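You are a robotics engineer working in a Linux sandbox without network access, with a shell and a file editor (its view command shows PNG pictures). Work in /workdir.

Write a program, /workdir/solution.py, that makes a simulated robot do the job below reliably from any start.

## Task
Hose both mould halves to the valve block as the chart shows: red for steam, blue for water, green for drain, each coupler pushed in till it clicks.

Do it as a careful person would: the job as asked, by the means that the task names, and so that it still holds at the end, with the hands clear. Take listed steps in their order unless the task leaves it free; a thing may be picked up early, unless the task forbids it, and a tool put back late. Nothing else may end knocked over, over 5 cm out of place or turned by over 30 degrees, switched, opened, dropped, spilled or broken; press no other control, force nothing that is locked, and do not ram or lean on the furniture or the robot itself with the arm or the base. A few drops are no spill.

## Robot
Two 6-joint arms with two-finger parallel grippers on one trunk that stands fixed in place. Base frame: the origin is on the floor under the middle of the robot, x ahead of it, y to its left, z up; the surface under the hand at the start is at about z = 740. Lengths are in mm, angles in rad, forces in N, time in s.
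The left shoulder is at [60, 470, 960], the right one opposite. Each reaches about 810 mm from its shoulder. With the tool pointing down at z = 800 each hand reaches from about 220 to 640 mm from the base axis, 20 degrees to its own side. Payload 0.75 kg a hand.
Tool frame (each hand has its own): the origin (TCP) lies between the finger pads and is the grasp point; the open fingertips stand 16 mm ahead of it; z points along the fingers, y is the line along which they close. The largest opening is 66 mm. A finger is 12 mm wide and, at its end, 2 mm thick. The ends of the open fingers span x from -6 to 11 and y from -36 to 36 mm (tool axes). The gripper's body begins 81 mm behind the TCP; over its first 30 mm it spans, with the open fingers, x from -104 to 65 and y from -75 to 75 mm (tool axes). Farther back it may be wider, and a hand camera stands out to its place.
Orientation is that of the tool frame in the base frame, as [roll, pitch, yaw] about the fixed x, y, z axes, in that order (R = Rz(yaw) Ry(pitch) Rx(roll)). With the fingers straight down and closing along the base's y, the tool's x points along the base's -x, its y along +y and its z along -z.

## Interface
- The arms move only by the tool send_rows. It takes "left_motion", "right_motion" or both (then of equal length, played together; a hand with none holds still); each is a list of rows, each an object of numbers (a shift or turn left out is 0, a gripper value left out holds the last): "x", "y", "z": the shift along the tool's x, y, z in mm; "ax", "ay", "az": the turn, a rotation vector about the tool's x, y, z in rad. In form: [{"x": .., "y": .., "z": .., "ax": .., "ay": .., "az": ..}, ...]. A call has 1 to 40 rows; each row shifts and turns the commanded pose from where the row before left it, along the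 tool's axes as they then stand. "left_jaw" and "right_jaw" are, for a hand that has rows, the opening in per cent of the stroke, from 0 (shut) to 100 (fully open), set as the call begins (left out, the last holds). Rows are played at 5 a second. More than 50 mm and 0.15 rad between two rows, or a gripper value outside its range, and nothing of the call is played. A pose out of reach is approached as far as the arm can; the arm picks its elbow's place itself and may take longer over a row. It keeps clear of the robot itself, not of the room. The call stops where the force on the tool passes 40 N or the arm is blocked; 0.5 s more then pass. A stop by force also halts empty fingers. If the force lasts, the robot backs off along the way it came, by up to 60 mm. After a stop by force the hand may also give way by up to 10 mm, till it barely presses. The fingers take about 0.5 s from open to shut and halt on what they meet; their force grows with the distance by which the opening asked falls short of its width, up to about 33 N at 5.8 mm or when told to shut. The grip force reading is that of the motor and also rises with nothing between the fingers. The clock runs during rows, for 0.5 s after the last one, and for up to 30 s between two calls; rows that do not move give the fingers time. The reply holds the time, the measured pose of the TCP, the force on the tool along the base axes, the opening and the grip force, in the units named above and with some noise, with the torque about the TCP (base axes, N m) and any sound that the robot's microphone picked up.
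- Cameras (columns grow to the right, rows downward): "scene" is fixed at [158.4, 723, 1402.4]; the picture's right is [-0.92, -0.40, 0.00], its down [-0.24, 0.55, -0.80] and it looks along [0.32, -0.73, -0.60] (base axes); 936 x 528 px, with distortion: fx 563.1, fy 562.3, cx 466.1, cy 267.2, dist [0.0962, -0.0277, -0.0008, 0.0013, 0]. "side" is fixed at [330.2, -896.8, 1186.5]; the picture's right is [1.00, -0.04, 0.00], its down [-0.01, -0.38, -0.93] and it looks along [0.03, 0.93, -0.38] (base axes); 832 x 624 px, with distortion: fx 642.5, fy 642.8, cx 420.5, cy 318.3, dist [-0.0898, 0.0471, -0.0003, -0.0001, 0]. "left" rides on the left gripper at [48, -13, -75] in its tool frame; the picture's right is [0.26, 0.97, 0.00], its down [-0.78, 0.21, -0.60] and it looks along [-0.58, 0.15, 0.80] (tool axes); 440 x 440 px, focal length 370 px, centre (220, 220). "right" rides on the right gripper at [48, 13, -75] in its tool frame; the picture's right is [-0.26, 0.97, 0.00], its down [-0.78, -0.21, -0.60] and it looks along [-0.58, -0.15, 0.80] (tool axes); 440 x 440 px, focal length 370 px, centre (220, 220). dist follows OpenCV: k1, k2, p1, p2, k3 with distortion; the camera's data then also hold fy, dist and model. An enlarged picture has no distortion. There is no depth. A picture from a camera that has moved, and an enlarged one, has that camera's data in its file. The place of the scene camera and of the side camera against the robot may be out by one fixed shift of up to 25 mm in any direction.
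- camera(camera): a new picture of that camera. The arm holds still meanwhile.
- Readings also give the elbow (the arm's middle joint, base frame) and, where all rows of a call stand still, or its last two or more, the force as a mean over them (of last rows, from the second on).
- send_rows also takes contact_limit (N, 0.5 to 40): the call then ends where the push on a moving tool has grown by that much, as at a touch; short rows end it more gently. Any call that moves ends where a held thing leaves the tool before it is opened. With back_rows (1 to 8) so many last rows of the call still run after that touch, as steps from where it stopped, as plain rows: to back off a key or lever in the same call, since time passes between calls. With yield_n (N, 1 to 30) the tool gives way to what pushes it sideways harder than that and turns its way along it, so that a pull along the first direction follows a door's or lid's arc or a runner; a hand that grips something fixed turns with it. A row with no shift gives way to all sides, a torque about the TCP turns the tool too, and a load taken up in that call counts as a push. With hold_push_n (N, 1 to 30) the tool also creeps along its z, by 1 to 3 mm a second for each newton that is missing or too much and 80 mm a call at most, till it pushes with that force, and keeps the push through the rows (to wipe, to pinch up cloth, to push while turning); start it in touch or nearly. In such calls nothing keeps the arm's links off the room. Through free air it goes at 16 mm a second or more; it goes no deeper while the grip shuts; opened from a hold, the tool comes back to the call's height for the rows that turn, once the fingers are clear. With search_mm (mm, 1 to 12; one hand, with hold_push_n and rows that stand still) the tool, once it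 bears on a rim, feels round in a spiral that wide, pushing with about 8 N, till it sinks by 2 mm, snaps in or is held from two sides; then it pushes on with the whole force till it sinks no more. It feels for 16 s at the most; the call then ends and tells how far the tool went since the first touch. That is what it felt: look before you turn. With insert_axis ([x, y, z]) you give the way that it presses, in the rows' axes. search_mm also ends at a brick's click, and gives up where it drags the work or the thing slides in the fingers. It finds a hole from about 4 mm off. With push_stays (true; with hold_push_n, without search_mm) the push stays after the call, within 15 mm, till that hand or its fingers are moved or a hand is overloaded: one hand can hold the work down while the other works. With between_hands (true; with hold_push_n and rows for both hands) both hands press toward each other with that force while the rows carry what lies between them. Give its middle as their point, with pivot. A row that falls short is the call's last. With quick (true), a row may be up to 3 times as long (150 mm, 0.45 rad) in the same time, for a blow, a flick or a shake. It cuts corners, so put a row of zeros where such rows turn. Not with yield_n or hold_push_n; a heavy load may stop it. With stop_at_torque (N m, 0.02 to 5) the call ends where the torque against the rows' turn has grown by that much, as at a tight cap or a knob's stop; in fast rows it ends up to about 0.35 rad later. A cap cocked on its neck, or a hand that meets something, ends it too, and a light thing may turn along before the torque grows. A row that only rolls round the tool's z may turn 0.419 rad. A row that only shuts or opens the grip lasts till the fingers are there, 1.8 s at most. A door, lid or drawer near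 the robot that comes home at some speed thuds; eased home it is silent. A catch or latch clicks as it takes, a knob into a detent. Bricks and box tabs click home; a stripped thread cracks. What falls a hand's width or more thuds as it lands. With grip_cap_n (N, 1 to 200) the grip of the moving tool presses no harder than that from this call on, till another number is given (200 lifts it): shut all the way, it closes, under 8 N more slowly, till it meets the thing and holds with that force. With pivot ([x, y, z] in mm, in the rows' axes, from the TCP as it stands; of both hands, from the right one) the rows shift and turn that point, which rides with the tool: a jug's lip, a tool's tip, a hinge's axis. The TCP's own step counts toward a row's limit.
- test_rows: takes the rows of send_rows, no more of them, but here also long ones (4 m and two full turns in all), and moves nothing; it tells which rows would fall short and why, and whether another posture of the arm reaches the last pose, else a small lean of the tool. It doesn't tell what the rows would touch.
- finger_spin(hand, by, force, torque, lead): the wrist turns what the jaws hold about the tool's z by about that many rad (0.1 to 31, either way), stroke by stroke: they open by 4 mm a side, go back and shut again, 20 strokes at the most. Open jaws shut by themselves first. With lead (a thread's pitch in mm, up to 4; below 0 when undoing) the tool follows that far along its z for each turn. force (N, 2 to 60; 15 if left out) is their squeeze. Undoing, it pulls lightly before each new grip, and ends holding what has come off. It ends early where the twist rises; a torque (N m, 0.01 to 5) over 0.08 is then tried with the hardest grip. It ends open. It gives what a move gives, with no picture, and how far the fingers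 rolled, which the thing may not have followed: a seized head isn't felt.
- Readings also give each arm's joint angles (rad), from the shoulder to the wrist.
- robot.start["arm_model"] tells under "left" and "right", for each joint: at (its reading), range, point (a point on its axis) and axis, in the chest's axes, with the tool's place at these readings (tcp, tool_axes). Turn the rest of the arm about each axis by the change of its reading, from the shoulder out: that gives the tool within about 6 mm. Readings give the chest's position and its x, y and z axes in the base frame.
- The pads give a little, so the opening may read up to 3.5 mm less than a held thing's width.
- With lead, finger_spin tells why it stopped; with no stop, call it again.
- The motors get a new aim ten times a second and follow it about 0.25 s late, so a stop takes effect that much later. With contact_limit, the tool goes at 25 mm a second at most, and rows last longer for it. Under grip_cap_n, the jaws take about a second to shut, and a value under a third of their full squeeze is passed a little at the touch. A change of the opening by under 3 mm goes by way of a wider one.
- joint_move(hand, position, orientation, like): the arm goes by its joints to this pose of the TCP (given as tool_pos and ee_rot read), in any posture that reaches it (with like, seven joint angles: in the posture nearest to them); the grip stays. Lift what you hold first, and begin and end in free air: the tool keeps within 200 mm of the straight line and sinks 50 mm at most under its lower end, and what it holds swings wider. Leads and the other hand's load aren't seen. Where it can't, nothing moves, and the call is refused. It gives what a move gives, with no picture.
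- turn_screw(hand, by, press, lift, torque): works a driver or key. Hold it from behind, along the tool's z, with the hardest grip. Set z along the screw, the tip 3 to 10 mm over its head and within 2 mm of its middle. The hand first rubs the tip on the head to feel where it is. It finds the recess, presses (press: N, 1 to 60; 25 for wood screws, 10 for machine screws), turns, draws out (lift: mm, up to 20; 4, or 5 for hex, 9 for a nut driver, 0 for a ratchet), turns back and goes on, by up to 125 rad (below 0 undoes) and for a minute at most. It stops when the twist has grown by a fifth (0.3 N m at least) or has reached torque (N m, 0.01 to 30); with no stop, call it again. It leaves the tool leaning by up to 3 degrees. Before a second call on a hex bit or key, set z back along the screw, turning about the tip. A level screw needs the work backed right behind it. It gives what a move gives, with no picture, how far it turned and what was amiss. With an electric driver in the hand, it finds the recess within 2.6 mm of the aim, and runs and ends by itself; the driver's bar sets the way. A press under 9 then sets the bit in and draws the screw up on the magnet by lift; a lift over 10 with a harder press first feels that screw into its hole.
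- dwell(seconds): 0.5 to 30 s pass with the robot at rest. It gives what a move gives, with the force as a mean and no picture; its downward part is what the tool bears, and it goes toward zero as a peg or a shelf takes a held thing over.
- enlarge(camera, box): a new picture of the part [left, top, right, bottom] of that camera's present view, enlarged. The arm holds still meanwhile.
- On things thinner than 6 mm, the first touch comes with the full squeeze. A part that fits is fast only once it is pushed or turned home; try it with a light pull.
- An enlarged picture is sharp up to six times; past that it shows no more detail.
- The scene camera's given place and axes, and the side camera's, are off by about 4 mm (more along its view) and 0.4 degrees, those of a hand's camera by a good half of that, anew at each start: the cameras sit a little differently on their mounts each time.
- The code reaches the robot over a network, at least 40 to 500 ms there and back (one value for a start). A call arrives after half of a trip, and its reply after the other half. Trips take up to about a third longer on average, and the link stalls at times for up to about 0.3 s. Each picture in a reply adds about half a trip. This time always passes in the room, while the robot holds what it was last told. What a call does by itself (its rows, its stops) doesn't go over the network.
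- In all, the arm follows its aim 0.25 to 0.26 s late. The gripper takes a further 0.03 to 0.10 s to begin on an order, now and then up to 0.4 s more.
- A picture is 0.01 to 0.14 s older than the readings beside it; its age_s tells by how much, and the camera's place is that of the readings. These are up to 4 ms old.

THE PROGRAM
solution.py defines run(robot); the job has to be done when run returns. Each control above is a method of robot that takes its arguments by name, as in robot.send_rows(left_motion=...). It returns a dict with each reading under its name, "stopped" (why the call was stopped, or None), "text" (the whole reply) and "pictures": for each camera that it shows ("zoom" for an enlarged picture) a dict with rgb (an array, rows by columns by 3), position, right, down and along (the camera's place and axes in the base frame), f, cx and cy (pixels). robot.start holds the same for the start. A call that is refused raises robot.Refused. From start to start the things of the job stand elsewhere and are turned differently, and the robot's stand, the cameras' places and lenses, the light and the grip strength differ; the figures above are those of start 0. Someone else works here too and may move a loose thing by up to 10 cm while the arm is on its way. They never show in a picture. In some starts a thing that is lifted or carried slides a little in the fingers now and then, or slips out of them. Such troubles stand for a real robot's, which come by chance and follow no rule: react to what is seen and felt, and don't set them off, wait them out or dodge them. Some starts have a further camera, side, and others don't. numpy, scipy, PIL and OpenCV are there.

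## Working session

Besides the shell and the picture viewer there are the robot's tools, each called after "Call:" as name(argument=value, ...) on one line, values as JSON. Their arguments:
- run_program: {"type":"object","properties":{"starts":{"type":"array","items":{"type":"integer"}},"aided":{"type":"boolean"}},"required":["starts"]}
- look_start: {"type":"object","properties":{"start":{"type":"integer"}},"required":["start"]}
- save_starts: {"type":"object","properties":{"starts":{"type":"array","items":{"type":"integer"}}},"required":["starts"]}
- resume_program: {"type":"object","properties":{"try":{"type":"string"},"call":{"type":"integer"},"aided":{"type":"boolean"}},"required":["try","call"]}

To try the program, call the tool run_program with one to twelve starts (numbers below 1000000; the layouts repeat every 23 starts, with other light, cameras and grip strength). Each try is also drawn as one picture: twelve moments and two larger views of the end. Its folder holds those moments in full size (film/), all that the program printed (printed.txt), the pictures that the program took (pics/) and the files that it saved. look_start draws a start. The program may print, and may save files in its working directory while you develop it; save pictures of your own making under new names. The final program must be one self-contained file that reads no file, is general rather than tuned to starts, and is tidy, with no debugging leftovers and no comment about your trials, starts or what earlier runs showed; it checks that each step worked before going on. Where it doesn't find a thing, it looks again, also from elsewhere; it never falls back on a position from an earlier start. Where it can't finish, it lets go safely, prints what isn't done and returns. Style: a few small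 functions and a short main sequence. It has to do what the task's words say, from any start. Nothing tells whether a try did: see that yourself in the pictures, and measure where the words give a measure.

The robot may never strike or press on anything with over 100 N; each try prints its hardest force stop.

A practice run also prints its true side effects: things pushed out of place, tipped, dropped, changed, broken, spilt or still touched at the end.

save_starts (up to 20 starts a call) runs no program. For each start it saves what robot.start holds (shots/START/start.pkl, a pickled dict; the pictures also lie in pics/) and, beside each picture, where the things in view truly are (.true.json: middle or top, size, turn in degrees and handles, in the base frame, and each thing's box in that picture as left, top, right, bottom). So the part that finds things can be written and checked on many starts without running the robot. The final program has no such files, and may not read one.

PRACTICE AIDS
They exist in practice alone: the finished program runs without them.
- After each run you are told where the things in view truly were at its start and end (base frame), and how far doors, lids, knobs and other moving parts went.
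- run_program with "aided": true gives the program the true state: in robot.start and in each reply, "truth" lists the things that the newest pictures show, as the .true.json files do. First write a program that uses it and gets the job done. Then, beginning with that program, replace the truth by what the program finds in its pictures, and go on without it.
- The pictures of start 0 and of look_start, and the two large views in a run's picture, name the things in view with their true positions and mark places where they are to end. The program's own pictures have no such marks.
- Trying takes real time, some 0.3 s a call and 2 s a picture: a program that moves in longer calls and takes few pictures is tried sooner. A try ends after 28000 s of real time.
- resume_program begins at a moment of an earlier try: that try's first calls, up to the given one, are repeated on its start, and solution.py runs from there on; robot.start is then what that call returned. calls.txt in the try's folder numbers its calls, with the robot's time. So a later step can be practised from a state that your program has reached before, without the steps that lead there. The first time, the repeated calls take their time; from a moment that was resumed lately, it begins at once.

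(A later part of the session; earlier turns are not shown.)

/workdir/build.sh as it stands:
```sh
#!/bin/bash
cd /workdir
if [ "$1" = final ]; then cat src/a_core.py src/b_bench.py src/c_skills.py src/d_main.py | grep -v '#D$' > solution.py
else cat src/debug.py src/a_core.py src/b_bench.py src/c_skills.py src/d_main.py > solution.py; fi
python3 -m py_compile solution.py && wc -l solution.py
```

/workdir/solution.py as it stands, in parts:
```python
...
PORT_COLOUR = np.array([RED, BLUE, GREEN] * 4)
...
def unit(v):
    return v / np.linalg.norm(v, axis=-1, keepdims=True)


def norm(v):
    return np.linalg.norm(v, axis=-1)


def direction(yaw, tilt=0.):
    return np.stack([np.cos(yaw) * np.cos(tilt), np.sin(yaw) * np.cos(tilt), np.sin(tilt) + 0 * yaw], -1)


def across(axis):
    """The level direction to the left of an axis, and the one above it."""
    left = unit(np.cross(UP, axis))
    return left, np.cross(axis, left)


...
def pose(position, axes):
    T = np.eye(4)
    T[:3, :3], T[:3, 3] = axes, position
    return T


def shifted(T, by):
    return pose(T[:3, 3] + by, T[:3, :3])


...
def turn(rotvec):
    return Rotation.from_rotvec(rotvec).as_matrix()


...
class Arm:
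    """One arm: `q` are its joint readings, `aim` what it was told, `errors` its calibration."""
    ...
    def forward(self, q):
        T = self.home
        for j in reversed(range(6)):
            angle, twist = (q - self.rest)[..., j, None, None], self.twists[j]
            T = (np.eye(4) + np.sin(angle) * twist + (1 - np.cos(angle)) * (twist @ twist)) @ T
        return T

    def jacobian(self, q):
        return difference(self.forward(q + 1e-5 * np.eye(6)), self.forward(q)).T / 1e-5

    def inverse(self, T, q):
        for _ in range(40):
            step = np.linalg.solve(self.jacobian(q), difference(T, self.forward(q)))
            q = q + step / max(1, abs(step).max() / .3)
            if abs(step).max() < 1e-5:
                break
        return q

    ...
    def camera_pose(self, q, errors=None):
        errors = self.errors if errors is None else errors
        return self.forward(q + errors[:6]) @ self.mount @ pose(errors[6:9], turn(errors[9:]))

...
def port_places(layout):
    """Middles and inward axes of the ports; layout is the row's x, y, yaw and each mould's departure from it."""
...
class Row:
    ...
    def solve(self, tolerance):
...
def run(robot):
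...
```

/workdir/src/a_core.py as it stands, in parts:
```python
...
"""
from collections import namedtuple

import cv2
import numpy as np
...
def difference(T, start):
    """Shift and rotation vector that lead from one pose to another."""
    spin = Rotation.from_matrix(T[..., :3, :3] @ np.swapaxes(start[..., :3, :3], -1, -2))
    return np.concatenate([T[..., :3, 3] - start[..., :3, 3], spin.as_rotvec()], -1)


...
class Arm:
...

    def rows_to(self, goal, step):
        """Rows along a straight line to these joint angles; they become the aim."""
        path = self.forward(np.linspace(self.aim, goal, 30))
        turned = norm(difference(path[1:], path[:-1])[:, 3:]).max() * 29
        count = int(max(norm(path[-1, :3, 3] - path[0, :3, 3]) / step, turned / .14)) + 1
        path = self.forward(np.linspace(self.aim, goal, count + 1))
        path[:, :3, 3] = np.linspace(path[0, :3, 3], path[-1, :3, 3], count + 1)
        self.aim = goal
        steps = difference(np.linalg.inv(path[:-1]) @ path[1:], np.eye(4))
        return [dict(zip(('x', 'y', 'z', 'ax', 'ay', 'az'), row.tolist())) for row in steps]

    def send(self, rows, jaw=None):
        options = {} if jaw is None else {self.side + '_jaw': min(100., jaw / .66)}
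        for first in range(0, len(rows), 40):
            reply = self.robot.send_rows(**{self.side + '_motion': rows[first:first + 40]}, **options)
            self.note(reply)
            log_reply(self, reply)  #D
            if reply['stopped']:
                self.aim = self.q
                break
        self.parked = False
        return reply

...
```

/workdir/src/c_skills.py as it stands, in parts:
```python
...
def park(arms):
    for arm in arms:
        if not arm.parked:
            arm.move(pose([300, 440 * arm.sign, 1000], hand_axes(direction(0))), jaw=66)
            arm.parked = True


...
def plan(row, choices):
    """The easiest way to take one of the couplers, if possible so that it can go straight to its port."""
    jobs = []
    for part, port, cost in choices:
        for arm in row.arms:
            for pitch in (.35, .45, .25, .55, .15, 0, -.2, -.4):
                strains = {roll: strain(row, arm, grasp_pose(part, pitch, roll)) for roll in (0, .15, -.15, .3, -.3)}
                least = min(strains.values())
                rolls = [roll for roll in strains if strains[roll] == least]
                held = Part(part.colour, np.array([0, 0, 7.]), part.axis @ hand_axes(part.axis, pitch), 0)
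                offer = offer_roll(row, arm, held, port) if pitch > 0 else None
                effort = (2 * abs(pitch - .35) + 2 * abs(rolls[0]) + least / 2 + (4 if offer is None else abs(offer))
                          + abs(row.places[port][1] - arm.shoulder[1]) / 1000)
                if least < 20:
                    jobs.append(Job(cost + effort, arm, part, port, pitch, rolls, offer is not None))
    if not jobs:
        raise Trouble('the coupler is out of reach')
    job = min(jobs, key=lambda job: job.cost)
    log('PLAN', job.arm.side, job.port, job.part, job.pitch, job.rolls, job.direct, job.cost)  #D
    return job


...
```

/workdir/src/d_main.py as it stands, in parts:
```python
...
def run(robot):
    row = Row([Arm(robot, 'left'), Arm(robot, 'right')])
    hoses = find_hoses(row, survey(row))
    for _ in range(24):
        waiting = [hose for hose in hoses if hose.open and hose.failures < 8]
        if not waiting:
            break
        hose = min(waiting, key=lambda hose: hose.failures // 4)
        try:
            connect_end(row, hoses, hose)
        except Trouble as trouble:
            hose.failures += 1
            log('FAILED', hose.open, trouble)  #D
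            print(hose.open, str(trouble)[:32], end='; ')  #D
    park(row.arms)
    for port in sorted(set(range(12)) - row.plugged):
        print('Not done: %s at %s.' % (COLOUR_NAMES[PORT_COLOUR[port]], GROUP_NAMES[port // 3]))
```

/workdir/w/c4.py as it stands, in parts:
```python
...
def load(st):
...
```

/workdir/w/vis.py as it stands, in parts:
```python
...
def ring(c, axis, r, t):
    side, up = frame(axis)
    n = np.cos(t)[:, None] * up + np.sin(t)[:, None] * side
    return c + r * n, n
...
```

```bash
cd /workdir; mkdir -p w/mock; cat > w/mock.py <<'E'
# crude stand-in for the robot, only to catch programming errors: python3 w/mock.py seed [chaos]
import sys, os, pickle, time, importlib.util, numpy as np, cv2
from scipy.spatial.transform import Rotation as Ro
os.chdir('/workdir/w/mock')
spec=importlib.util.spec_from_file_location('S','/workdir/solution.py'); S=importlib.util.module_from_spec(spec); spec.loader.exec_module(S)
seed=int(sys.argv[1]); chaos=float(sys.argv[2]) if len(sys.argv)>2 else 0; rng=np.random.default_rng(seed)
COL={1:(200,40,40),2:(40,90,200),3:(40,140,70),4:(210,160,60),0:(150,150,150),9:(20,20,20)}
class R:
    class Refused(Exception): pass
    def __init__(s):
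        s.start=pickle.load(open('/workdir/shots/0/start.pkl','rb'))
        s.A={k:S.Arm(s,k) for k in('left','right')}; s.q={k:a.q.copy() for k,a in s.A.items()}; s.aim=dict(s.q); s.w={k:66. for k in s.A}; s.held={k:None for k in s.A}
        s.lay=np.r_[rng.choice([519,570]),rng.uniform(-20,140),0,np.zeros(6)]; s.P,s.X=S.port_places(s.lay); s.t=0; s.C=[]
        for c,y in((3,350),(1,210),(2,70),(3,-70),(2,-210),(1,-350)):
            yaw=rng.uniform(-.5,.5) if rng.random()>chaos else rng.uniform(-3,3); ax=S.direction(yaw); m=np.array([s.lay[0]-rng.uniform(70,120),s.lay[1]+y+rng.uniform(-20,20),749.5])
            for k in(1,-1): s.C.append(dict(c=c,at=m+k*36*S.across(ax)[0],ax=ax,port=None))
        s.start={**s.start,**s.read(''),'pictures':{k:s.camera(camera=k)['pictures'][k] for k in s.A}}
    def read(s,text,stopped=None):
        r=dict(text=text,stopped=stopped,t=round(s.t,1))
        for k,a in s.A.items():
            T=a.forward(s.q[k]); r[k+'_tool_pos']=T[:3,3].tolist(); r[k+'_ee_rot']=Ro.from_matrix(T[:3,:3]).as_euler('xyz').tolist(); r[k+'_joint angles']=np.insert(s.q[k],2,0).tolist(); r[k+'_width']=s.w[k]; r[k+'_force']=[0.,0,0]
        return r
    def camera(s,camera):
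        T=s.A[camera].camera_pose(s.q[camera]); im=np.full((880,880,3),215,np.uint8); polys=[]
        an=np.linspace(0,2*np.pi,33)
        for p,c in zip(s.P,S.PORT_COLOUR):
            for r,cc,d in((15.5,c,0),(5,9,.1)): polys.append((1e4-d,p+r*np.c_[0*an,np.cos(an),np.sin(an)],cc))
        for C in s.C:
            l,u=S.across(C['ax']); ring=np.cos(an)[:,None]*l+np.sin(an)[:,None]*u
            for a,b,r,cc in((-70,-20,5,C['c']),(-20,-8,6.5,0),(-8,-4.5,9.4,4),(-4.5,4.5,9.5,C['c']),(4.5,19,9.5,4),(19,35.5 if C['port'] is None else 20,3.5,0)):
                A_,B_=C['at']+a*C['ax']+r*ring,C['at']+b*C['ax']+r*ring; d=np.linalg.norm(C['at']-T[:3,3])+(a+b)/200*np.sign((C['at']-T[:3,3])@C['ax'])
                for i in range(32):
                    if (ring[i]+ring[i+1])@(T[:3,3]-A_[i])>0: polys.append((d,np.array([A_[i],A_[i+1],B_[i+1],B_[i]]),cc))
                if (T[:3,3]-A_[0])@C['ax']<0: polys.append((d,A_,cc))
        for _,P,cc in sorted(polys,key=lambda x:-x[0]):
            v=(P-T[:3,3])@T[:3,:3]
            if v[:,2].min()>20: cv2.fillConvexPoly(im,np.int32((v[:,:2]/v[:,2:]*740+439.5)*16),COL[cc],cv2.LINE_8,4)
        s.t+=.3
        return dict(pictures={camera:dict(rgb=cv2.resize(im,(440,440),interpolation=cv2.INTER_AREA),position=T[:3,3],right=T[:3,0],down=T[:3,1],along=T[:3,2],f=370,cx=220,cy=220)})
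    def send_rows(s,**kw):
        text=''; stopped=None
        for k,a in s.A.items():
            rows=kw.get(k+'_motion')
            if not rows: continue
            assert len(rows)<=40; s.t+=.2*len(rows)+.6; T=a.forward(s.aim[k]); jaw=kw.get(k+'_jaw')
            if jaw is not None:
                s.w[k]=jaw*.66; H=a.forward(s.q[k])
                if jaw>30: s.held[k]=None
                if jaw==0:
                    for C in s.C:
                        if np.linalg.norm(C['at']+4*C['ax']-(H@[0,0,8,1])[:3])<9: s.held[k]=(C,(C['at']-H[:3,3])@H[:3,:3]*[1,0,1],C['ax']@H[:3,:3]); s.w[k]=17.5
                for C in s.C:
                    if C['port'] is None and not any(h and h[0] is C for h in s.held.values()): C['at'][2]=749.5; C['ax']=S.unit(C['ax']*[1,1,0])
            inport=None; h=s.held[k]
            if h:
                d=h[0]['at']+35.5*h[0]['ax']-s.P; i=np.linalg.norm(d[:,1:],axis=1).argmin()
                if d[i,0]>1 and np.linalg.norm(d[i,1:])<3: inport=i
            q=s.q[k]
            for r in rows:
                v=np.array([r.get(x,0) for x in('x','y','z','ax','ay','az')]); assert np.linalg.norm(v[:3])<=50 and np.linalg.norm(v[3:])<=.15,v
                T=T@S.pose(v[:3],S.turn(v[3:])); s.aim[k]=a.inverse(T,s.aim[k]); q=np.clip(q,s.aim[k]-.012,s.aim[k]+.012)
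            if inport is not None:
                F=np.linalg.solve(a.jacobian(s.q[k]).T,(s.aim[k]-s.q[k])*S.STIFFNESS*1000)[0]; depth=d[inport,0]; to=None
                if F>35 and h[0]['port'] is None and rng.random()>chaos: to=15; text='heard: snap'; h[0]['port']=inport
                elif F>-5 or h[0]['port'] is not None: to=max(depth,9)
                elif np.linalg.norm((T-a.forward(s.q[k]))[1:3,3])>8: to=depth-3
                if to: q=a.inverse(S.shifted(a.forward(s.q[k]),[to-depth,0,0]),s.q[k])
            s.q[k]=q; H=a.forward(q)
            if h:
                h[0]['at'],h[0]['ax']=H[:3,:3]@h[1]+H[:3,3],H[:3,:3]@h[2]
                if inport is None and rng.random()<chaos/10: s.held[k]=None; s.w[k]=0; stopped='left'
            if rng.random()<chaos/20: stopped='force'
            if stopped: s.aim[k]=q
        return s.read(text,stopped)
r=R(); t=time.time(); S.run(r); print('\nports',sorted(int(C['port']) for C in r.C if C['port'] is not None),'colours ok',all(C['port'] is None or S.PORT_COLOUR[C['port']]==C['c'] for C in r.C),'robot t',round(r.t),'real',round(time.time()-t))
E
python3 w/mock.py 0; sed -n 1,75p w/mock/log.txt | cut -c1-170
```

```text
ports [0, 1, 2, 3, 4, 5, 6, 7, 8, 9, 10, 11] colours ok True robot t 360 real 12
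survey [0, 1, 2, 3, 4, 5, 6, 7, 8, 9, 10, 11] [569.34  23.19  -0.    -0.    -0.25  -0.     0.09   0.19   0.  ] [ 0.03 -0.02  0.04  0.02  0.02  0.01  0.05 -0.1   0.27] [ 0
hose (0, 3) [472.17 250.39 749.5 ]
hose (1, 4) [459.78  80.97 749.5 ]
hose (7, 10) [ 497.81 -201.68  749.5 ]
hose (8, 11) [456.09 -45.06 749.5 ]
hose (2, 5) [456.37 384.97 749.5 ]
hose (6, 9) [ 467.96 -327.31  749.5 ]
r t 30.80 at [ 301.1 -439.7  999.2] lag [-12 -12   9  12  12 -12] F [0. 0. 0.] w 66.00 
   off [ 1.1  0.3 -0.8] [-0.2 -0.1  0. ]
l t 32.60 at [399.2 252.7 948.1] lag [ 12  12 -12 -12  12  12] F [0. 0. 0.] w 66.00 
   off [0.2 0.9 0.5] [-0.3 -0.1  0.1]
PIC 1 over
PLAN left 0 <R [463.9 285.3 749.5] [0.97, 0.23, 0.0] q0.80> 0.35 [0, 0.15, -0.15, 0.30, -0.30] True 0.14
l t 35.10 at [438.6 270.6 825.2] lag [-12  12  12 -12 -12  12] F [0. 0. 0.] w 2.00 
   off [-2.9 -9.6  1.9] [ 0.1 -0.1 -1.2]
close <R [463.9 285.3 749.5] [0.97, 0.23, 0.0] q0.80> <R [463.3 285.2 750.7] [0.97, 0.23, -0.01] q0.83>
PIC 2 close
way in 0.00 4.00 [0. 0. 0.] 0.00 0.00 0.00
l t 36.20 at [448.5 289.1 804.9] lag [-12  12 -12 -12 -12  12] F [0. 0. 0.] w 2.00 
   off [ 0.7  7.6 -1.6] [0.2 0.3 0.9]
l t 37.00 at [455.  284.5 787.7] lag [  4  12 -12 -12 -12  12] F [0. 0. 0.] w 2.00 
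   off [0.7 1.4 0. ] [-0.  -0.   0.2]
l t 37.80 at [457.1 282.8 778.3] lag [-11  12 -12 -12 -12  12] F [0. 0. 0.] w 2.00 
   off [-0.5 -1.   0. ] [-0.   0.  -0.1]
l t 38.80 at [457.1 282.8 778.3] lag [-11  12 -12 -12 -12  12] F [0. 0. 0.] w 26.00 
above <R [463.3 285.2 750.7] [0.97, 0.23, -0.01] q0.83> <R [463.6 285.3 750. ] [0.97, 0.23, -0.0] q0.85>
PIC 3 above
l t 39.90 at [460.4 284.2 769.8] lag [-12  12 -12 -12 -12  12] F [0. 0. 0.] w 26.00 
   off [-0.2 -0.4 -0. ] [-0.   0.  -0.1]
l t 40.90 at [464.9 285.6 757.6] lag [-12  12 -12 -12 -12  12] F [0. 0. 0.] w 26.00 
   off [-0. -0. -0.] [-0.  0. -0.]
l t 41.90 at [464.9 285.6 757.6] lag [-12  12 -12 -12 -12  12] F [0. 0. 0.] w 17.50 
held <R [ 3.8 -0.   6.7] [-0.94, 0.0, 0.34] q0.85>
l t 43.50 at [451.3 284.5 783.9] lag [ 11 -12  11  12  12 -12] F [0. 0. 0.] w 17.50 
   off [ 3.9  3.  -1.8] [-0.1 -0.3  0.6]
find held <R [ 3.7 -0.   7. ] [-0.94, -0.0, 0.34] q0.84> was <R [ 3.8 -0.   6.7] [-0.94, 0.0, 0.34] q0.85> covered 0.00 1.00
PIC 4 lifted
l t 45.80 at [491.9 328.  790.7] lag [-12  12  12 -12 -12  12] F [0. 0. 0.] w 17.50 
   off [-1.1 -5.   2.8] [-0.1 -0.1 -0.6]
l t 46.60 at [503.4 333.8 786.4] lag [-12  12 -12  12  12 -12] F [0. 0. 0.] w 17.50 
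   off [-1.6  0.8 -1.4] [0.1 0.1 0. ]
l t 47.60 at [515.  333.  787.8] lag [-12  12 -12  12  12 -12] F [0. 0. 0.] w 17.50 
   off [-0.  0. -0.] [0. 0. 0.]
find held <R [ 3.6 -0.   7.1] [-0.94, -0.0, 0.34] q0.79> was <R [ 3.7 -0.   7. ] [-0.94, -0.0, 0.34] q0.84> covered 0.00 1.00
PIC 5 port
port [-0.01  0.03 -0.05] 0.85
l t 48.70 at [521.9 333.  787.9] lag [-12  12 -12  12  12 -12] F [0. 0. 0.] w 17.50 
   off [-0. -0. -0.] [0. 0. 0.]
   tip [-13.  -0.  -0.] angle [ 0. -0.]
l t 49.50 at [527.9 333.  787.9] lag [-12  12 -12  12  12 -12] F [0. 0. 0.] w 17.50 
   off [-0.  0. -0.] [0. 0. 0.]
   tip [-7.  0. -0.] angle [ 0. -0.]
l t 50.30 at [531.9 333.  787.9] lag [-12  12 -12  12  12 -12] F [0. 0. 0.] w 17.50 
   off [ 0. -0. -0.] [-0. -0. -0.]
   tip [-3. -0.  0.] angle [-0.  0.]
l t 51.30 at [539.9 333.  787.9] lag [-12  12 -12  12  12 -12] F [0. 0. 0.] w 17.50 
   off [ 0. -0.  0.] [0. 0. 0.]
   tip [ 5. -0.  0.] angle [ 0. -0.]
PUSH 15.00 -0.00
l t 52.10 at [549.8 333.  787.9] lag [-28 -11   5 -10 -21   2] F [0. 0. 0.] w 17.50 heard: snap
   tip [14.9  -0.01 -0.  ] angle [-0. -0.]
l t 52.90 at [549.8 333.  787.9] lag [0 0 0 0 0 0] F [0. 0. 0.] w 17.50 
DONE 0
l t 54.50 at [538.7 337.2 887.5] lag [  9 -12 -12  12  12 -12] F [0. 0. 0.] w 30.00 
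   off [ 0.8  4.2 -2.5] [0.1 0.3 0.5]
l t 56.30 at [396.9 240.7 947.6] lag [ 12 -12 -12  12  12 -12] F [0. 0. 0.] w 66.00 
   off [0.6 0.9 0. ] [ 0.  -0.   0.2]
PIC 6 over
PLAN left 3 <R [480.2 215.3 749.5] [0.97, 0.23, 0.0] q0.80> 0.35 [0, 0.15, -0.15, -0.30] True 0.33
l t 58.60 at [458.8 208.9 826.4] lag [ 12  12  12 -12 -12  12] F [0. 0. 0.] w 2.00 
   off [ 0.9 -1.3  3. ] [-0.2 -0.1 -0. ]
close <R [480.2 215.3 749.5] [0.97, 0.23, 0.0] q0.80> <R [479.7 215.1 750.8] [0.97, 0.23, -0.01] q0.85>
PIC 7 close
way in 0.00 4.00 [0. 0. 0.] 0.00 0.00 0.00
l t 59.70 at [460.1 207.9 805.5] lag [-12  12 -12 -12 -12  12] F [0. 0. 0.] w 2.00 
```

```bash
cd /workdir; python3 - <<'E'
s=open('src/a_core.py').read()
i=s.index("    def rows_to("); j=s.index("    def send(")
s=s[:i]+'''    def rows_to(self, goal, step):
        """Rows that turn all joints evenly to these angles, which become the aim."""
        def steps(count):
            path = self.forward(np.linspace(self.aim, goal, count + 1))
            return difference(np.linalg.inv(path[:-1]) @ path[1:], np.eye(4))

        fine = 30 * steps(30)
        rows = steps(int(max(norm(fine[:, :3]).max() / step, norm(fine[:, 3:]).max() / .14)) + 1)
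        self.aim = goal
        return [dict(zip(('x', 'y', 'z', 'ax', 'ay', 'az'), row.tolist())) for row in rows]

'''+s[j:]
open('src/a_core.py','w').write(s)
s=open('src/d_main.py').read()
s=s.replace('''    park(row.arms)
''','''    for arm in row.arms:
        with suppress(Trouble):
            park([arm])
''')
open('src/d_main.py','w').write(s)
s=open('src/a_core.py').read()
s=s.replace("from collections import namedtuple\n","from collections import namedtuple\nfrom contextlib import suppress\n")
open('src/a_core.py','w').write(s)
E
./build.sh; for i in 1 2 3 4 5 6; do python3 w/mock.py $i 0.$((i/2)) 2>&1 | tail -4 | cut -c1-700; done
```

```text
1001 solution.py

ports [0, 1, 2, 3, 4, 5, 6, 7, 8, 9, 10, 11] colours ok True robot t 389 real 12
[1] the move was stopped: force; 
ports [0, 1, 2, 3, 4, 5, 6, 7, 8, 9, 10, 11] colours ok True robot t 371 real 12
[7, 10] the move was stopped: force; [2, 5] the move was stopped: force; 
ports [0, 1, 2, 3, 4, 5, 6, 7, 8, 9, 10, 11] colours ok True robot t 409 real 14
[1, 4] the move was stopped: force; [4] the coupler slipped out of the f; [7] the move was stopped: force; [8, 11] the coupler slipped out of the f; [8, 11] the move was stopped: force; [8] the move was stopped: force; [2] the coupler slipped out of the f; [6, 9] the coupler slipped out of the f; 
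ports [0, 1, 2, 3, 4, 5, 6, 7, 8, 9, 10, 11] colours ok True robot t 560 real 18
[3] the move was stopped: force; [3] the coupler slipped out of the f; [3] the move was stopped: force; [1, 4] the coupler slipped out of the f; [1, 4] the move was stopped: force; [7] the fingers closed on 0 mm, whic; [2] the move was stopped: force; [6] the coupler slipped out of the f; [6] the coupler slipped out of the f; 
ports [0, 1, 2, 3, 4, 5, 6, 7, 8, 9, 10, 11] colours ok True robot t 570 real 18
[0, 3] the move was stopped: force; [4] the move was stopped: force; [8] the coupler slipped out of the f; [2] the coupler slipped out of the f; 
ports [0, 1, 2, 3, 4, 5, 6, 7, 8, 9, 10, 11] colours ok True robot t 451 real 16
```

Call:
run_program(starts=[0,1,2,3,4,5,6,7,8,10])

```text
start 0: the program ran to its end; ended at 471 s after 439 calls; force stops 0; side effects: none; picture: runs/015_start0/film.png
truly, at the start (base frame, mm): green hose middle [367.0, 251.0, 752.0]; green coupler middle [428.0, 351.0, 749.0], turned -47.0 degrees; green coupler middle [466.0, 316.0, 750.0], turned -40.0 degrees; red hose middle [320.0, 234.0, 749.0]; red coupler middle [438.0, 214.0, 750.0], turned -117.0 degrees; red coupler middle [409.0, 156.0, 749.0], turned -112.0 degrees; blue hose middle [317.0, -11.0, 745.0]; blue coupler middle [416.0, 57.0, 749.0], turned -73.0 degrees; blue coupler middle [437.0, -11.0, 749.0], turned -73.0 degrees; green hose middle [342.0, -106.0, 745.0]; green coupler middle [457.0, -70.0, 749.0], turned -90.0 degrees; green coupler middle [457.0, -142.0, 749.0], turned -90.0 degrees; blue hose middle [273.0, -248.0, 745.0]; blue coupler middle [369.0, -176.0, 749.0], turned -70.0 degrees; blue coupler middle [393.0, -244.0, 749.0], turned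 -70.0 degrees; red hose middle [362.0, -413.0, 745.0]
truly, at the end (base frame, mm): green hose middle [402.0, 103.0, 783.0]; green coupler middle [506.0, 189.0, 780.0], turned -90.0 degrees; green coupler middle [506.0, 7.0, 780.0], turned 88.0 degrees; red hose middle [400.0, 195.0, 766.0]; red coupler middle [506.0, 289.0, 780.0], turned -88.0 degrees; red coupler middle [506.0, 99.0, 780.0], turned -92.0 degrees; blue hose middle [399.0, 145.0, 767.0]; blue coupler middle [506.0, 239.0, 780.0], turned -88.0 degrees; blue coupler middle [506.0, 53.0, 780.0], turned -91.0 degrees; green hose middle [399.0, -234.0, 766.0]; green coupler middle [506.0, -139.0, 780.0], turned -88.0 degrees; green coupler middle [506.0, -329.0, 780.0], turned -92.0 degrees; blue hose middle [400.0, -188.0, 763.0]; blue coupler middle [506.0, -93.0, 780.0], turned -88.0 degrees; blue coupler middle [506.0, -279.0, 780.0], turned -91.0 degrees; red hose middle [398.0, -138.0, 772.0]
[2] something is in the way of the f; [2] something is in the way of the f; [2] something is in the way of the f; [2] something is in the way of the f; [2] something is in the way of the f;

start 1: the program ran to its end; ended at 629 s after 584 calls; force stops 5, the hardest at 40 N; side effects: none; picture: runs/015_start1/film.png
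truly, at the start (base frame, mm): green hose middle [403.0, 380.0, 745.0]; green coupler middle [521.0, 403.0, 749.0], turned -96.0 degrees; green coupler middle [514.0, 332.0, 749.0], turned -96.0 degrees; red hose middle [384.0, 288.0, 745.0]; red coupler middle [504.0, 282.0, 749.0], turned -110.0 degrees; red coupler middle [480.0, 215.0, 749.0], turned -110.0 degrees; blue hose middle [368.0, 141.0, 745.0]; blue coupler middle [486.0, 166.0, 749.0], turned -95.0 degrees; blue coupler middle [479.0, 94.0, 749.0], turned -95.0 degrees; green hose middle [362.0, -21.0, 745.0]; green coupler middle [479.0, 10.0, 749.0], turned -93.0 degrees; green coupler middle [475.0, -62.0, 749.0], turned -92.0 degrees; blue hose middle [311.0, -184.0, 745.0]; blue coupler middle [429.0, -161.0, 749.0], turned -96.0 degrees; blue coupler middle [422.0, -232.0, 749.0], turned -96.0 degrees; red hose middle [354.0, -318.0, 745.0]
truly, at the end (base frame, mm): green hose middle [448.0, 147.0, 772.0]; green coupler middle [556.0, 240.0, 780.0], turned -88.0 degrees; green coupler middle [556.0, 57.0, 780.0], turned -92.0 degrees; red hose middle [448.0, 244.0, 766.0]; red coupler middle [555.0, 339.0, 780.0], turned -88.0 degrees; red coupler middle [555.0, 149.0, 780.0], turned -92.0 degrees; blue hose middle [449.0, 195.0, 763.0]; blue coupler middle [556.0, 289.0, 780.0], turned -88.0 degrees; blue coupler middle [556.0, 103.0, 780.0], turned -92.0 degrees; green hose middle [451.0, -171.0, 769.0]; green coupler middle [556.0, -88.0, 780.0], turned -90.0 degrees; green coupler middle [556.0, -279.0, 780.0], turned -92.0 degrees; blue hose middle [451.0, -153.0, 766.0]; blue coupler middle [555.0, -43.0, 780.0], turned -87.0 degrees; blue coupler middle [555.0, -230.0, 779.0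], turned -90.0 degrees; red hose middle [447.0, -88.0, 776.0]
[8, 11] the coupler is not where it was; [8, 11] the hose is caught; [8, 11] the coupler does not click in; [8, 11] the fingers closed on 0 mm, whic; [2, 5] the fingers closed on 0 mm, whic; [2] something is in the way of the f; [2] something is in the way of the f;

start 2: the program ran to its end; ended at 426 s after 384 calls; force stops 0; side effects: none; picture: runs/015_start2/film.png
truly, at the start (base frame, mm): green hose middle [295.0, 344.0, 749.0]; green coupler middle [407.0, 382.0, 749.0], turned -89.0 degrees; green coupler middle [412.0, 319.0, 749.0], turned -85.0 degrees; red hose middle [275.0, 275.0, 748.0]; red coupler middle [387.0, 245.0, 750.0], turned -123.0 degrees; red coupler middle [361.0, 188.0, 749.0], turned -120.0 degrees; blue hose middle [267.0, 20.0, 748.0]; blue coupler middle [362.0, 95.0, 749.0], turned -68.0 degrees; blue coupler middle [382.0, 40.0, 750.0], turned -62.0 degrees; green hose middle [345.0, -23.0, 745.0]; green coupler middle [465.0, -12.0, 749.0], turned -102.0 degrees; green coupler middle [451.0, -82.0, 749.0], turned -102.0 degrees; blue hose middle [262.0, -197.0, 745.0]; blue coupler middle [382.0, -182.0, 749.0], turned -100.0 degrees; blue coupler middle [369.0, -253.0, 749.0], turned -100.0 degrees; red hose middle [332.0, -349.0, 745.0]
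truly, at the end (base frame, mm): green hose middle [398.0, 97.0, 772.0]; green coupler middle [506.0, 190.0, 780.0], turned -89.0 degrees; green coupler middle [506.0, 7.0, 780.0], turned -92.0 degrees; red hose middle [400.0, 194.0, 762.0]; red coupler middle [505.0, 289.0, 780.0], turned -88.0 degrees; red coupler middle [506.0, 99.0, 780.0], turned -92.0 degrees; blue hose middle [399.0, 145.0, 767.0]; blue coupler middle [506.0, 239.0, 780.0], turned -88.0 degrees; blue coupler middle [506.0, 53.0, 780.0], turned -92.0 degrees; green hose middle [398.0, -233.0, 771.0]; green coupler middle [506.0, -138.0, 780.0], turned -88.0 degrees; green coupler middle [506.0, -329.0, 780.0], turned -93.0 degrees; blue hose middle [399.0, -187.0, 767.0]; blue coupler middle [506.0, -93.0, 780.0], turned -88.0 degrees; blue coupler middle [506.0, -279.0, 780.0], turned -92.0 degrees; red hose middle [399.0, -137.0, 764.0]
[2, 5] the coupler is not where it was; [2, 5] the coupler is not where it was;

start 3: the program ran to its end; ended at 412 s after 405 calls; force stops 1, the hardest at 41 N; side effects: none; picture: runs/015_start3/film.png
truly, at the start (base frame, mm): green hose middle [385.0, 454.0, 745.0]; green coupler middle [503.0, 429.0, 749.0], turned -120.0 degrees; green coupler middle [467.0, 366.0, 749.0], turned -120.0 degrees; red hose middle [343.0, 137.0, 745.0]; red coupler middle [445.0, 202.0, 749.0], turned -75.0 degrees; red coupler middle [464.0, 132.0, 749.0], turned -75.0 degrees; blue hose middle [334.0, -29.0, 745.0]; blue coupler middle [394.0, 76.0, 749.0], turned -47.0 degrees; blue coupler middle [442.0, 25.0, 749.0], turned -46.0 degrees; green hose middle [345.0, -49.0, 753.0]; green coupler middle [458.0, -75.0, 750.0],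 turned -118.0 degrees; green coupler middle [447.0, -99.0, 750.0], turned -99.0 degrees; blue hose middle [350.0, -294.0, 745.0]; blue coupler middle [439.0, -213.0, 749.0], turned -65.0 degrees; blue coupler middle [469.0, -279.0, 749.0], turned -65.0 degrees; red hose middle [331.0, -420.0, 745.0]
truly, at the end (base frame, mm): green hose middle [398.0, 96.0, 771.0]; green coupler middle [506.0, 189.0, 780.0], turned -88.0 degrees; green coupler middle [506.0, 7.0, 780.0], turned -91.0 degrees; red hose middle [400.0, 194.0, 764.0]; red coupler middle [506.0, 289.0, 780.0], turned -88.0 degrees; red coupler middle [506.0, 99.0, 780.0], turned -92.0 degrees; blue hose middle [399.0, 146.0, 766.0]; blue coupler middle [506.0, 239.0, 780.0], turned -88.0 degrees; blue coupler middle [506.0, 53.0, 780.0], turned -92.0 degrees; green hose middle [399.0, -227.0, 773.0]; green coupler middle [506.0, -139.0, 780.0], turned -88.0 degrees; green coupler middle [506.0, -329.0, 780.0], turned -93.0 degrees; blue hose middle [404.0, -206.0, 787.0]; blue coupler middle [505.0, -93.0, 780.0], turned -87.0 degrees; blue coupler middle [506.0, -280.0, 779.0], turned -91.0 degrees; red hose middle [399.0, -138.0, 765.0]
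[8, 11] the move was stopped: stopped in; [8, 11] the hose is caught;

start 4: the program ran to its end; ended at 563 s after 515 calls; force stops 1, the hardest at 57 N; side effects: none; picture: runs/015_start4/film.png
truly, at the start (base frame, mm): green hose middle [307.0, 491.0, 745.0]; green coupler middle [421.0, 530.0, 749.0], turned -89.0 degrees; green coupler middle [423.0, 458.0, 749.0], turned -88.0 degrees; red hose middle [362.0, 367.0, 745.0]; red coupler middle [472.0, 416.0, 749.0], turned -83.0 degrees; red coupler middle [480.0, 345.0, 749.0], turned -83.0 degrees; blue hose middle [399.0, 181.0, 745.0]; blue coupler middle [507.0, 234.0, 749.0], turned -81.0 degrees; blue coupler middle [518.0, 163.0, 749.0], turned -81.0 degrees; green hose middle [342.0, 74.0, 745.0]; green coupler middle [457.0, 104.0, 749.0], turned -92.0 degrees; green coupler middle [456.0, 33.0, 749.0], turned -93.0 degrees; blue hose middle [399.0, -38.0, 745.0]; blue coupler middle [518.0, -59.0, 749.0], turned -118.0 degrees; blue coupler middle [484.0, -123.0, 749.0], turned -117.0 degrees; red hose middle [382.0, -259.0, 745.0]
truly, at the end (base frame, mm): green hose middle [448.0, 248.0, 768.0]; green coupler middle [556.0, 340.0, 780.0], turned -88.0 degrees; green coupler middle [556.0, 157.0, 780.0], turned -92.0 degrees; red hose middle [450.0, 344.0, 763.0]; red coupler middle [556.0, 440.0, 780.0], turned -88.0 degrees; red coupler middle [556.0, 249.0, 780.0], turned -92.0 degrees; blue hose middle [449.0, 296.0, 765.0]; blue coupler middle [556.0, 389.0, 780.0], turned -88.0 degrees; blue coupler middle [556.0, 203.0, 780.0], turned -92.0 degrees; green hose middle [449.0, -82.0, 766.0]; green coupler middle [556.0, 12.0, 779.0], turned -88.0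 degrees; green coupler middle [556.0, -179.0, 780.0], turned -92.0 degrees; blue hose middle [448.0, -34.0, 764.0]; blue coupler middle [556.0, 58.0, 780.0], turned -88.0 degrees; blue coupler middle [554.0, -129.0, 779.0], turned -92.0 degrees; red hose middle [430.0, -1.0, 758.0]
[8, 11] the hose is caught; [6] something is in the way of the f; [6] something is in the way of the f; [6] something is in the way of the f; [6] something is in the way of the f; [6] the fingers closed on 0 mm, whic; [6] something is in the way of the f; [6] the move was stopped: stopped in; [6] the coupler was pushed aside; Not done: red at valve to B.

start 5: the program ran to its end; ended at 576 s after 438 calls; force stops 0; side effects: none; picture: runs/015_start5/film.png
truly, at the start (base frame, mm): green hose middle [318.0, 417.0, 745.0]; green coupler middle [435.0, 390.0, 749.0], turned -120.0 degrees; green coupler middle [399.0, 328.0, 749.0], turned -120.0 degrees; red hose middle [283.0, 165.0, 745.0]; red coupler middle [370.0, 248.0, 749.0], turned -64.0 degrees; red coupler middle [402.0, 184.0, 749.0], turned -64.0 degrees; blue hose middle [280.0, 69.0, 745.0]; blue coupler middle [388.0, 121.0, 749.0], turned -82.0 degrees; blue coupler middle [399.0, 49.0, 749.0], turned -82.0 degrees; green hose middle [272.0, -45.0, 745.0]; green coupler middle [386.0, -6.0, 749.0], turned -88.0 degrees; green coupler middle [388.0, -78.0, 749.0], turned -88.0 degrees; blue hose middle [270.0, -165.0, 745.0]; blue coupler middle [384.0, -126.0, 749.0], turned -88.0 degrees; blue coupler middle [386.0, -198.0, 749.0], turned -88.0 degrees; red hose middle [353.0, -304.0, 745.0]
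truly, at the end (base frame, mm): green hose middle [398.0, 147.0, 770.0]; green coupler middle [506.0, 239.0, 780.0], turned -88.0 degrees; green coupler middle [506.0, 57.0, 780.0], turned -92.0 degrees; red hose middle [400.0, 244.0, 764.0]; red coupler middle [506.0, 339.0, 780.0], turned -88.0 degrees; red coupler middle [506.0, 149.0, 780.0], turned -91.0 degrees; blue hose middle [399.0, 196.0, 766.0]; blue coupler middle [506.0, 289.0, 780.0], turned -88.0 degrees; blue coupler middle [506.0, 103.0, 780.0], turned -91.0 degrees; green hose middle [398.0, -185.0, 768.0]; green coupler middle [506.0, -89.0, 780.0], turned -88.0 degrees; green coupler middle [505.0, -279.0, 780.0], turned -92.0 degrees; blue hose middle [399.0, -138.0, 763.0]; blue coupler middle [505.0, -43.0, 780.0], turned -88.0 degrees; blue coupler middle [506.0, -229.0, 780.0], turned -92.0 degrees; red hose middle [386.0, -204.0, 771.0]
[6, 9] the hose is caught; [6] the coupler is not where it was; [6] the coupler is not where it was; [6] the coupler is not where it was; [6] the coupler is not where it was; [6] the coupler is not where it was; [6] the coupler is not where it was; [6] the coupler is not where it was; [6] the coupler is not where it was; Not done: red at valve to B.

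start 6: the program ran to its end; ended at 534 s after 451 calls; force stops 3, the hardest at 42 N; side effects: none; picture: runs/015_start6/film.png
truly, at the start (base frame, mm): green hose middle [352.0, 516.0, 745.0]; green coupler middle [467.0, 480.0, 749.0], turned -125.0 degrees; green coupler middle [425.0, 421.0, 749.0], turned -125.0 degrees; red hose middle [322.0, 394.0, 753.0]; red coupler middle [428.0, 375.0, 751.0], turned 92.0 degrees; red coupler middle [425.0, 345.0, 750.0], turned 52.0 degrees; blue hose middle [331.0, 247.0, 745.0]; blue coupler middle [447.0, 223.0, 749.0], turned -119.0 degrees; blue coupler middle [415.0, 160.0, 749.0], turned -120.0 degrees; green hose middle [315.0, 34.0, 745.0]; green coupler middle [432.0, 64.0, 749.0], turned -92.0 degrees; green coupler middle [428.0, -8.0, 749.0], turned -92.0 degrees; blue hose middle [259.0, -114.0, 745.0]; blue coupler middle [379.0, -104.0, 749.0], turned -103.0 degrees; blue coupler middle [363.0, -174.0, 749.0], turned -103.0 degrees; red hose middle [432.0, -360.0, 745.0]
truly, at the end (base frame, mm): green hose middle [398.0, 198.0, 767.0]; green coupler middle [506.0, 289.0, 780.0], turned -89.0 degrees; green coupler middle [506.0, 107.0, 780.0], turned -91.0 degrees; red hose middle [396.0, 402.0, 781.0]; red coupler middle [506.0, 390.0, 779.0], turned 91.0 degrees; red coupler middle [473.0, 330.0, 753.0], turned 27.0 degrees; blue hose middle [399.0, 246.0, 765.0]; blue coupler middle [506.0, 339.0, 780.0], turned -88.0 degrees; blue coupler middle [506.0, 153.0, 780.0], turned -92.0 degrees; green hose middle [398.0, -129.0, 784.0]; green coupler middle [506.0, -38.0, 781.0], turned -90.0 degrees; green coupler middle [505.0, -229.0, 780.0], turned -92.0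 degrees; blue hose middle [415.0, -120.0, 785.0]; blue coupler middle [505.0, 7.0, 780.0], turned -86.0 degrees; blue coupler middle [506.0, -180.0, 779.0], turned -91.0 degrees; red hose middle [367.0, 31.0, 761.0]
[3] the coupler is not where it was; [3] the coupler is not where it was; [3] the move was stopped: stopped in; [3] the coupler is not where it was; [8, 11] the move was stopped: stopped in; [9] the coupler is not where it was; [9] the coupler is not where it was; [9] the coupler is not where it was; [9] the coupler is not where it was; [3] the coupler is not where it was; [3] the coupler is not where it was; [3] the coupler is not where it was; [3] the coupler is not where it was; [9] the coupler is not where it was; Not done: red at valve to A.
Not done: red at mould B.

start 7: the program ran to its end; ended at 690 s after 421 calls; force stops 1, the hardest at 41 N; side effects: none; picture: runs/015_start7/film.png
truly, at the start (base frame, mm): green hose middle [305.0, 534.0, 745.0]; green coupler middle [423.0, 559.0, 749.0], turned -95.0 degrees; green coupler middle [416.0, 487.0, 749.0], turned -95.0 degrees; red hose middle [362.0, 371.0, 745.0]; red coupler middle [458.0, 452.0, 749.0], turned -67.0 degrees; red coupler middle [482.0, 364.0, 749.0], turned -74.0 degrees; blue hose middle [423.0, 95.0, 764.0]; blue coupler middle [414.0, 203.0, 751.0], turned -159.0 degrees; blue coupler middle [447.0, 202.0, 751.0], turned 158.0 degrees; green hose middle [388.0, 220.0, 757.0]; green coupler middle [464.0, 146.0, 751.0], turned 62.0 degrees; green coupler middle [448.0, 124.0, 753.0], turned 14.0 degrees; blue hose middle [261.0, -38.0, 745.0]; blue coupler middle [382.0, -40.0, 749.0], turned -108.0 degrees; blue coupler middle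 [359.0, -109.0, 749.0], turned -108.0 degrees; red hose middle [285.0, -229.0, 745.0]
truly, at the end (base frame, mm): green hose middle [301.0, 187.0, 760.0]; green coupler middle [318.0, 331.0, 749.0], turned -22.0 degrees; green coupler middle [441.0, 185.0, 774.0], turned -70.0 degrees; red hose middle [399.0, 344.0, 762.0]; red coupler middle [506.0, 439.0, 780.0], turned -88.0 degrees; red coupler middle [505.0, 249.0, 779.0], turned -91.0 degrees; blue hose middle [390.0, 181.0, 763.0]; blue coupler middle [424.0, 275.0, 781.0], turned 166.0 degrees; blue coupler middle [504.0, 202.0, 779.0], turned 88.0 degrees; green hose middle [399.0, -83.0, 775.0]; green coupler middle [506.0, -179.0, 780.0], turned 88.0 degrees; green coupler middle [506.0, 11.0, 780.0], turned 91.0 degrees; blue hose middle [399.0, -37.0, 767.0]; blue coupler middle [506.0, 57.0, 780.0], turned -88.0 degrees; blue coupler middle [506.0, -129.0, 780.0], turned -92.0 degrees; red hose middle [389.0, -64.0, 761.0]
[1] the move was stopped: stopped in; [1] the coupler is not where it was; [1] the coupler is not where it was; [1] the coupler is not where it was; [8, 11] the move was stopped: stopped in; [2, 5] the hose is caught; [2, 5] the coupler is not where it was; [2, 5] the coupler is not where it was; [2, 5] the coupler is not where it was; [6] the coupler is not where it was; [6] the coupler is not where it was; [6] the coupler is not where it was; [6] the coupler is not where it was; [1] the coupler is not where it was; [1] the coupler is not where it was; [1] the coupler is not where it was; Not done: blue at mould A.
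Not done: green at mould A.
Not done: green at valve to A.
Not done: red at valve to B.

start 8: the program ran to its end; ended at 727 s after 575 calls; force stops 3, the hardest at 40 N; side effects: none; picture: runs/015_start8/film.png
truly, at the start (base frame, mm): green hose middle [308.0, 451.0, 745.0]; green coupler middle [404.0, 524.0, 749.0], turned -70.0 degrees; green coupler middle [429.0, 457.0, 749.0], turned -70.0 degrees; red hose middle [399.0, 314.0, 745.0]; red coupler middle [514.0, 349.0, 749.0], turned -90.0 degrees; red coupler middle [513.0, 277.0, 749.0], turned -90.0 degrees; blue hose middle [376.0, 203.0, 745.0]; blue coupler middle [496.0, 210.0, 749.0], turned -104.0 degrees; blue coupler middle [479.0, 140.0, 749.0], turned -104.0 degrees; green hose middle [348.0, 46.0, 745.0]; green coupler middle [464.0, 79.0, 749.0], turned -92.0 degrees; green coupler middle [462.0, 7.0, 749.0], turned -92.0 degrees; blue hose middle [364.0, -109.0, 745.0]; blue coupler middle [466.0, -44.0, 749.0], turned -75.0 degrees; blue coupler middle [485.0, -113.0, 749.0], turned -75.0 degrees; red hose middle [377.0, -239.0, 745.0]
truly, at the end (base frame, mm): green hose middle [444.0, 239.0, 769.0]; green coupler middle [549.0, 336.0, 779.0], turned -82.0 degrees; green coupler middle [556.0, 156.0, 780.0], turned -91.0 degrees; red hose middle [450.0, 344.0, 763.0]; red coupler middle [556.0, 439.0, 780.0], turned -88.0 degrees; red coupler middle [556.0, 249.0, 780.0], turned -91.0 degrees; blue hose middle [449.0, 295.0, 765.0]; blue coupler middle [556.0, 389.0, 780.0], turned -88.0 degrees; blue coupler middle [556.0, 203.0, 780.0], turned -91.0 degrees; green hose middle [450.0, -75.0, 769.0]; green coupler middle [556.0, 11.0, 780.0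], turned -89.0 degrees; green coupler middle [556.0, -179.0, 780.0], turned -93.0 degrees; blue hose middle [452.0, -55.0, 767.0]; blue coupler middle [556.0, 57.0, 780.0], turned -87.0 degrees; blue coupler middle [555.0, -131.0, 779.0], turned -88.0 degrees; red hose middle [425.0, -99.0, 760.0]
[8, 11] the port is out of reach with th; [8, 11] the fingers closed on 2 mm, whic; [8] the coupler is not where it was; [8] the coupler is not where it was; [2] something is in the way of the f; [6] something is in the way of the f; [6] something is in the way of the f; [6] something is in the way of the f; [6] the coupler is not where it was; [6] the coupler is not where it was; [6] the coupler is not where it was; [6] something is in the way of the f; [6] the coupler was pushed aside; Not done: red at valve to B.

start 10: the program ran to its end; ended at 553 s after 387 calls; force stops 3, the hardest at 40 N; side effects: none; picture: runs/015_start10/film.png
truly, at the start (base frame, mm): green hose middle [482.0, 466.0, 745.0]; green coupler middle [600.0, 489.0, 749.0], turned -96.0 degrees; green coupler middle [592.0, 418.0, 749.0], turned -96.0 degrees; red hose middle [345.0, 184.0, 749.0]; red coupler middle [446.0, 244.0, 749.0], turned -75.0 degrees; red coupler middle [463.0, 192.0, 750.0], turned -70.0 degrees; blue hose middle [372.0, 108.0, 748.0]; blue coupler middle [489.0, 97.0, 750.0], turned -112.0 degrees; blue coupler middle [475.0, 53.0, 749.0], turned -102.0 degrees; green hose middle [319.0, -15.0, 745.0]; green coupler middle [438.0, 3.0, 749.0], turned -99.0 degrees; green coupler middle [427.0, -68.0, 749.0], turned -98.0 degrees; blue hose middle [287.0, -200.0, 745.0]; blue coupler middle [379.0, -123.0, 749.0], turned -67.0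 degrees; blue coupler middle [407.0, -189.0, 749.0], turned -67.0 degrees; red hose middle [316.0, -298.0, 745.0]
truly, at the end (base frame, mm): green hose middle [448.0, 147.0, 772.0]; green coupler middle [556.0, 240.0, 780.0], turned -89.0 degrees; green coupler middle [556.0, 57.0, 780.0], turned -92.0 degrees; red hose middle [449.0, 244.0, 765.0]; red coupler middle [556.0, 339.0, 780.0], turned -88.0 degrees; red coupler middle [555.0, 149.0, 780.0], turned -92.0 degrees; blue hose middle [455.0, 197.0, 775.0]; blue coupler middle [556.0, 289.0, 780.0], turned 92.0 degrees; blue coupler middle [556.0, 103.0, 780.0], turned 87.0 degrees; green hose middle [448.0, -190.0, 768.0]; green coupler middle [554.0, -89.0, 780.0], turned -88.0 degrees; green coupler middle [556.0, -279.0, 780.0], turned -92.0 degrees; blue hose middle [448.0, -137.0, 772.0]; blue coupler middle [556.0, -43.0, 780.0], turned -88.0 degrees; blue coupler middle [556.0, -229.0, 780.0], turned -92.0 degrees; red hose middle [449.0, -88.0, 766.0]
```

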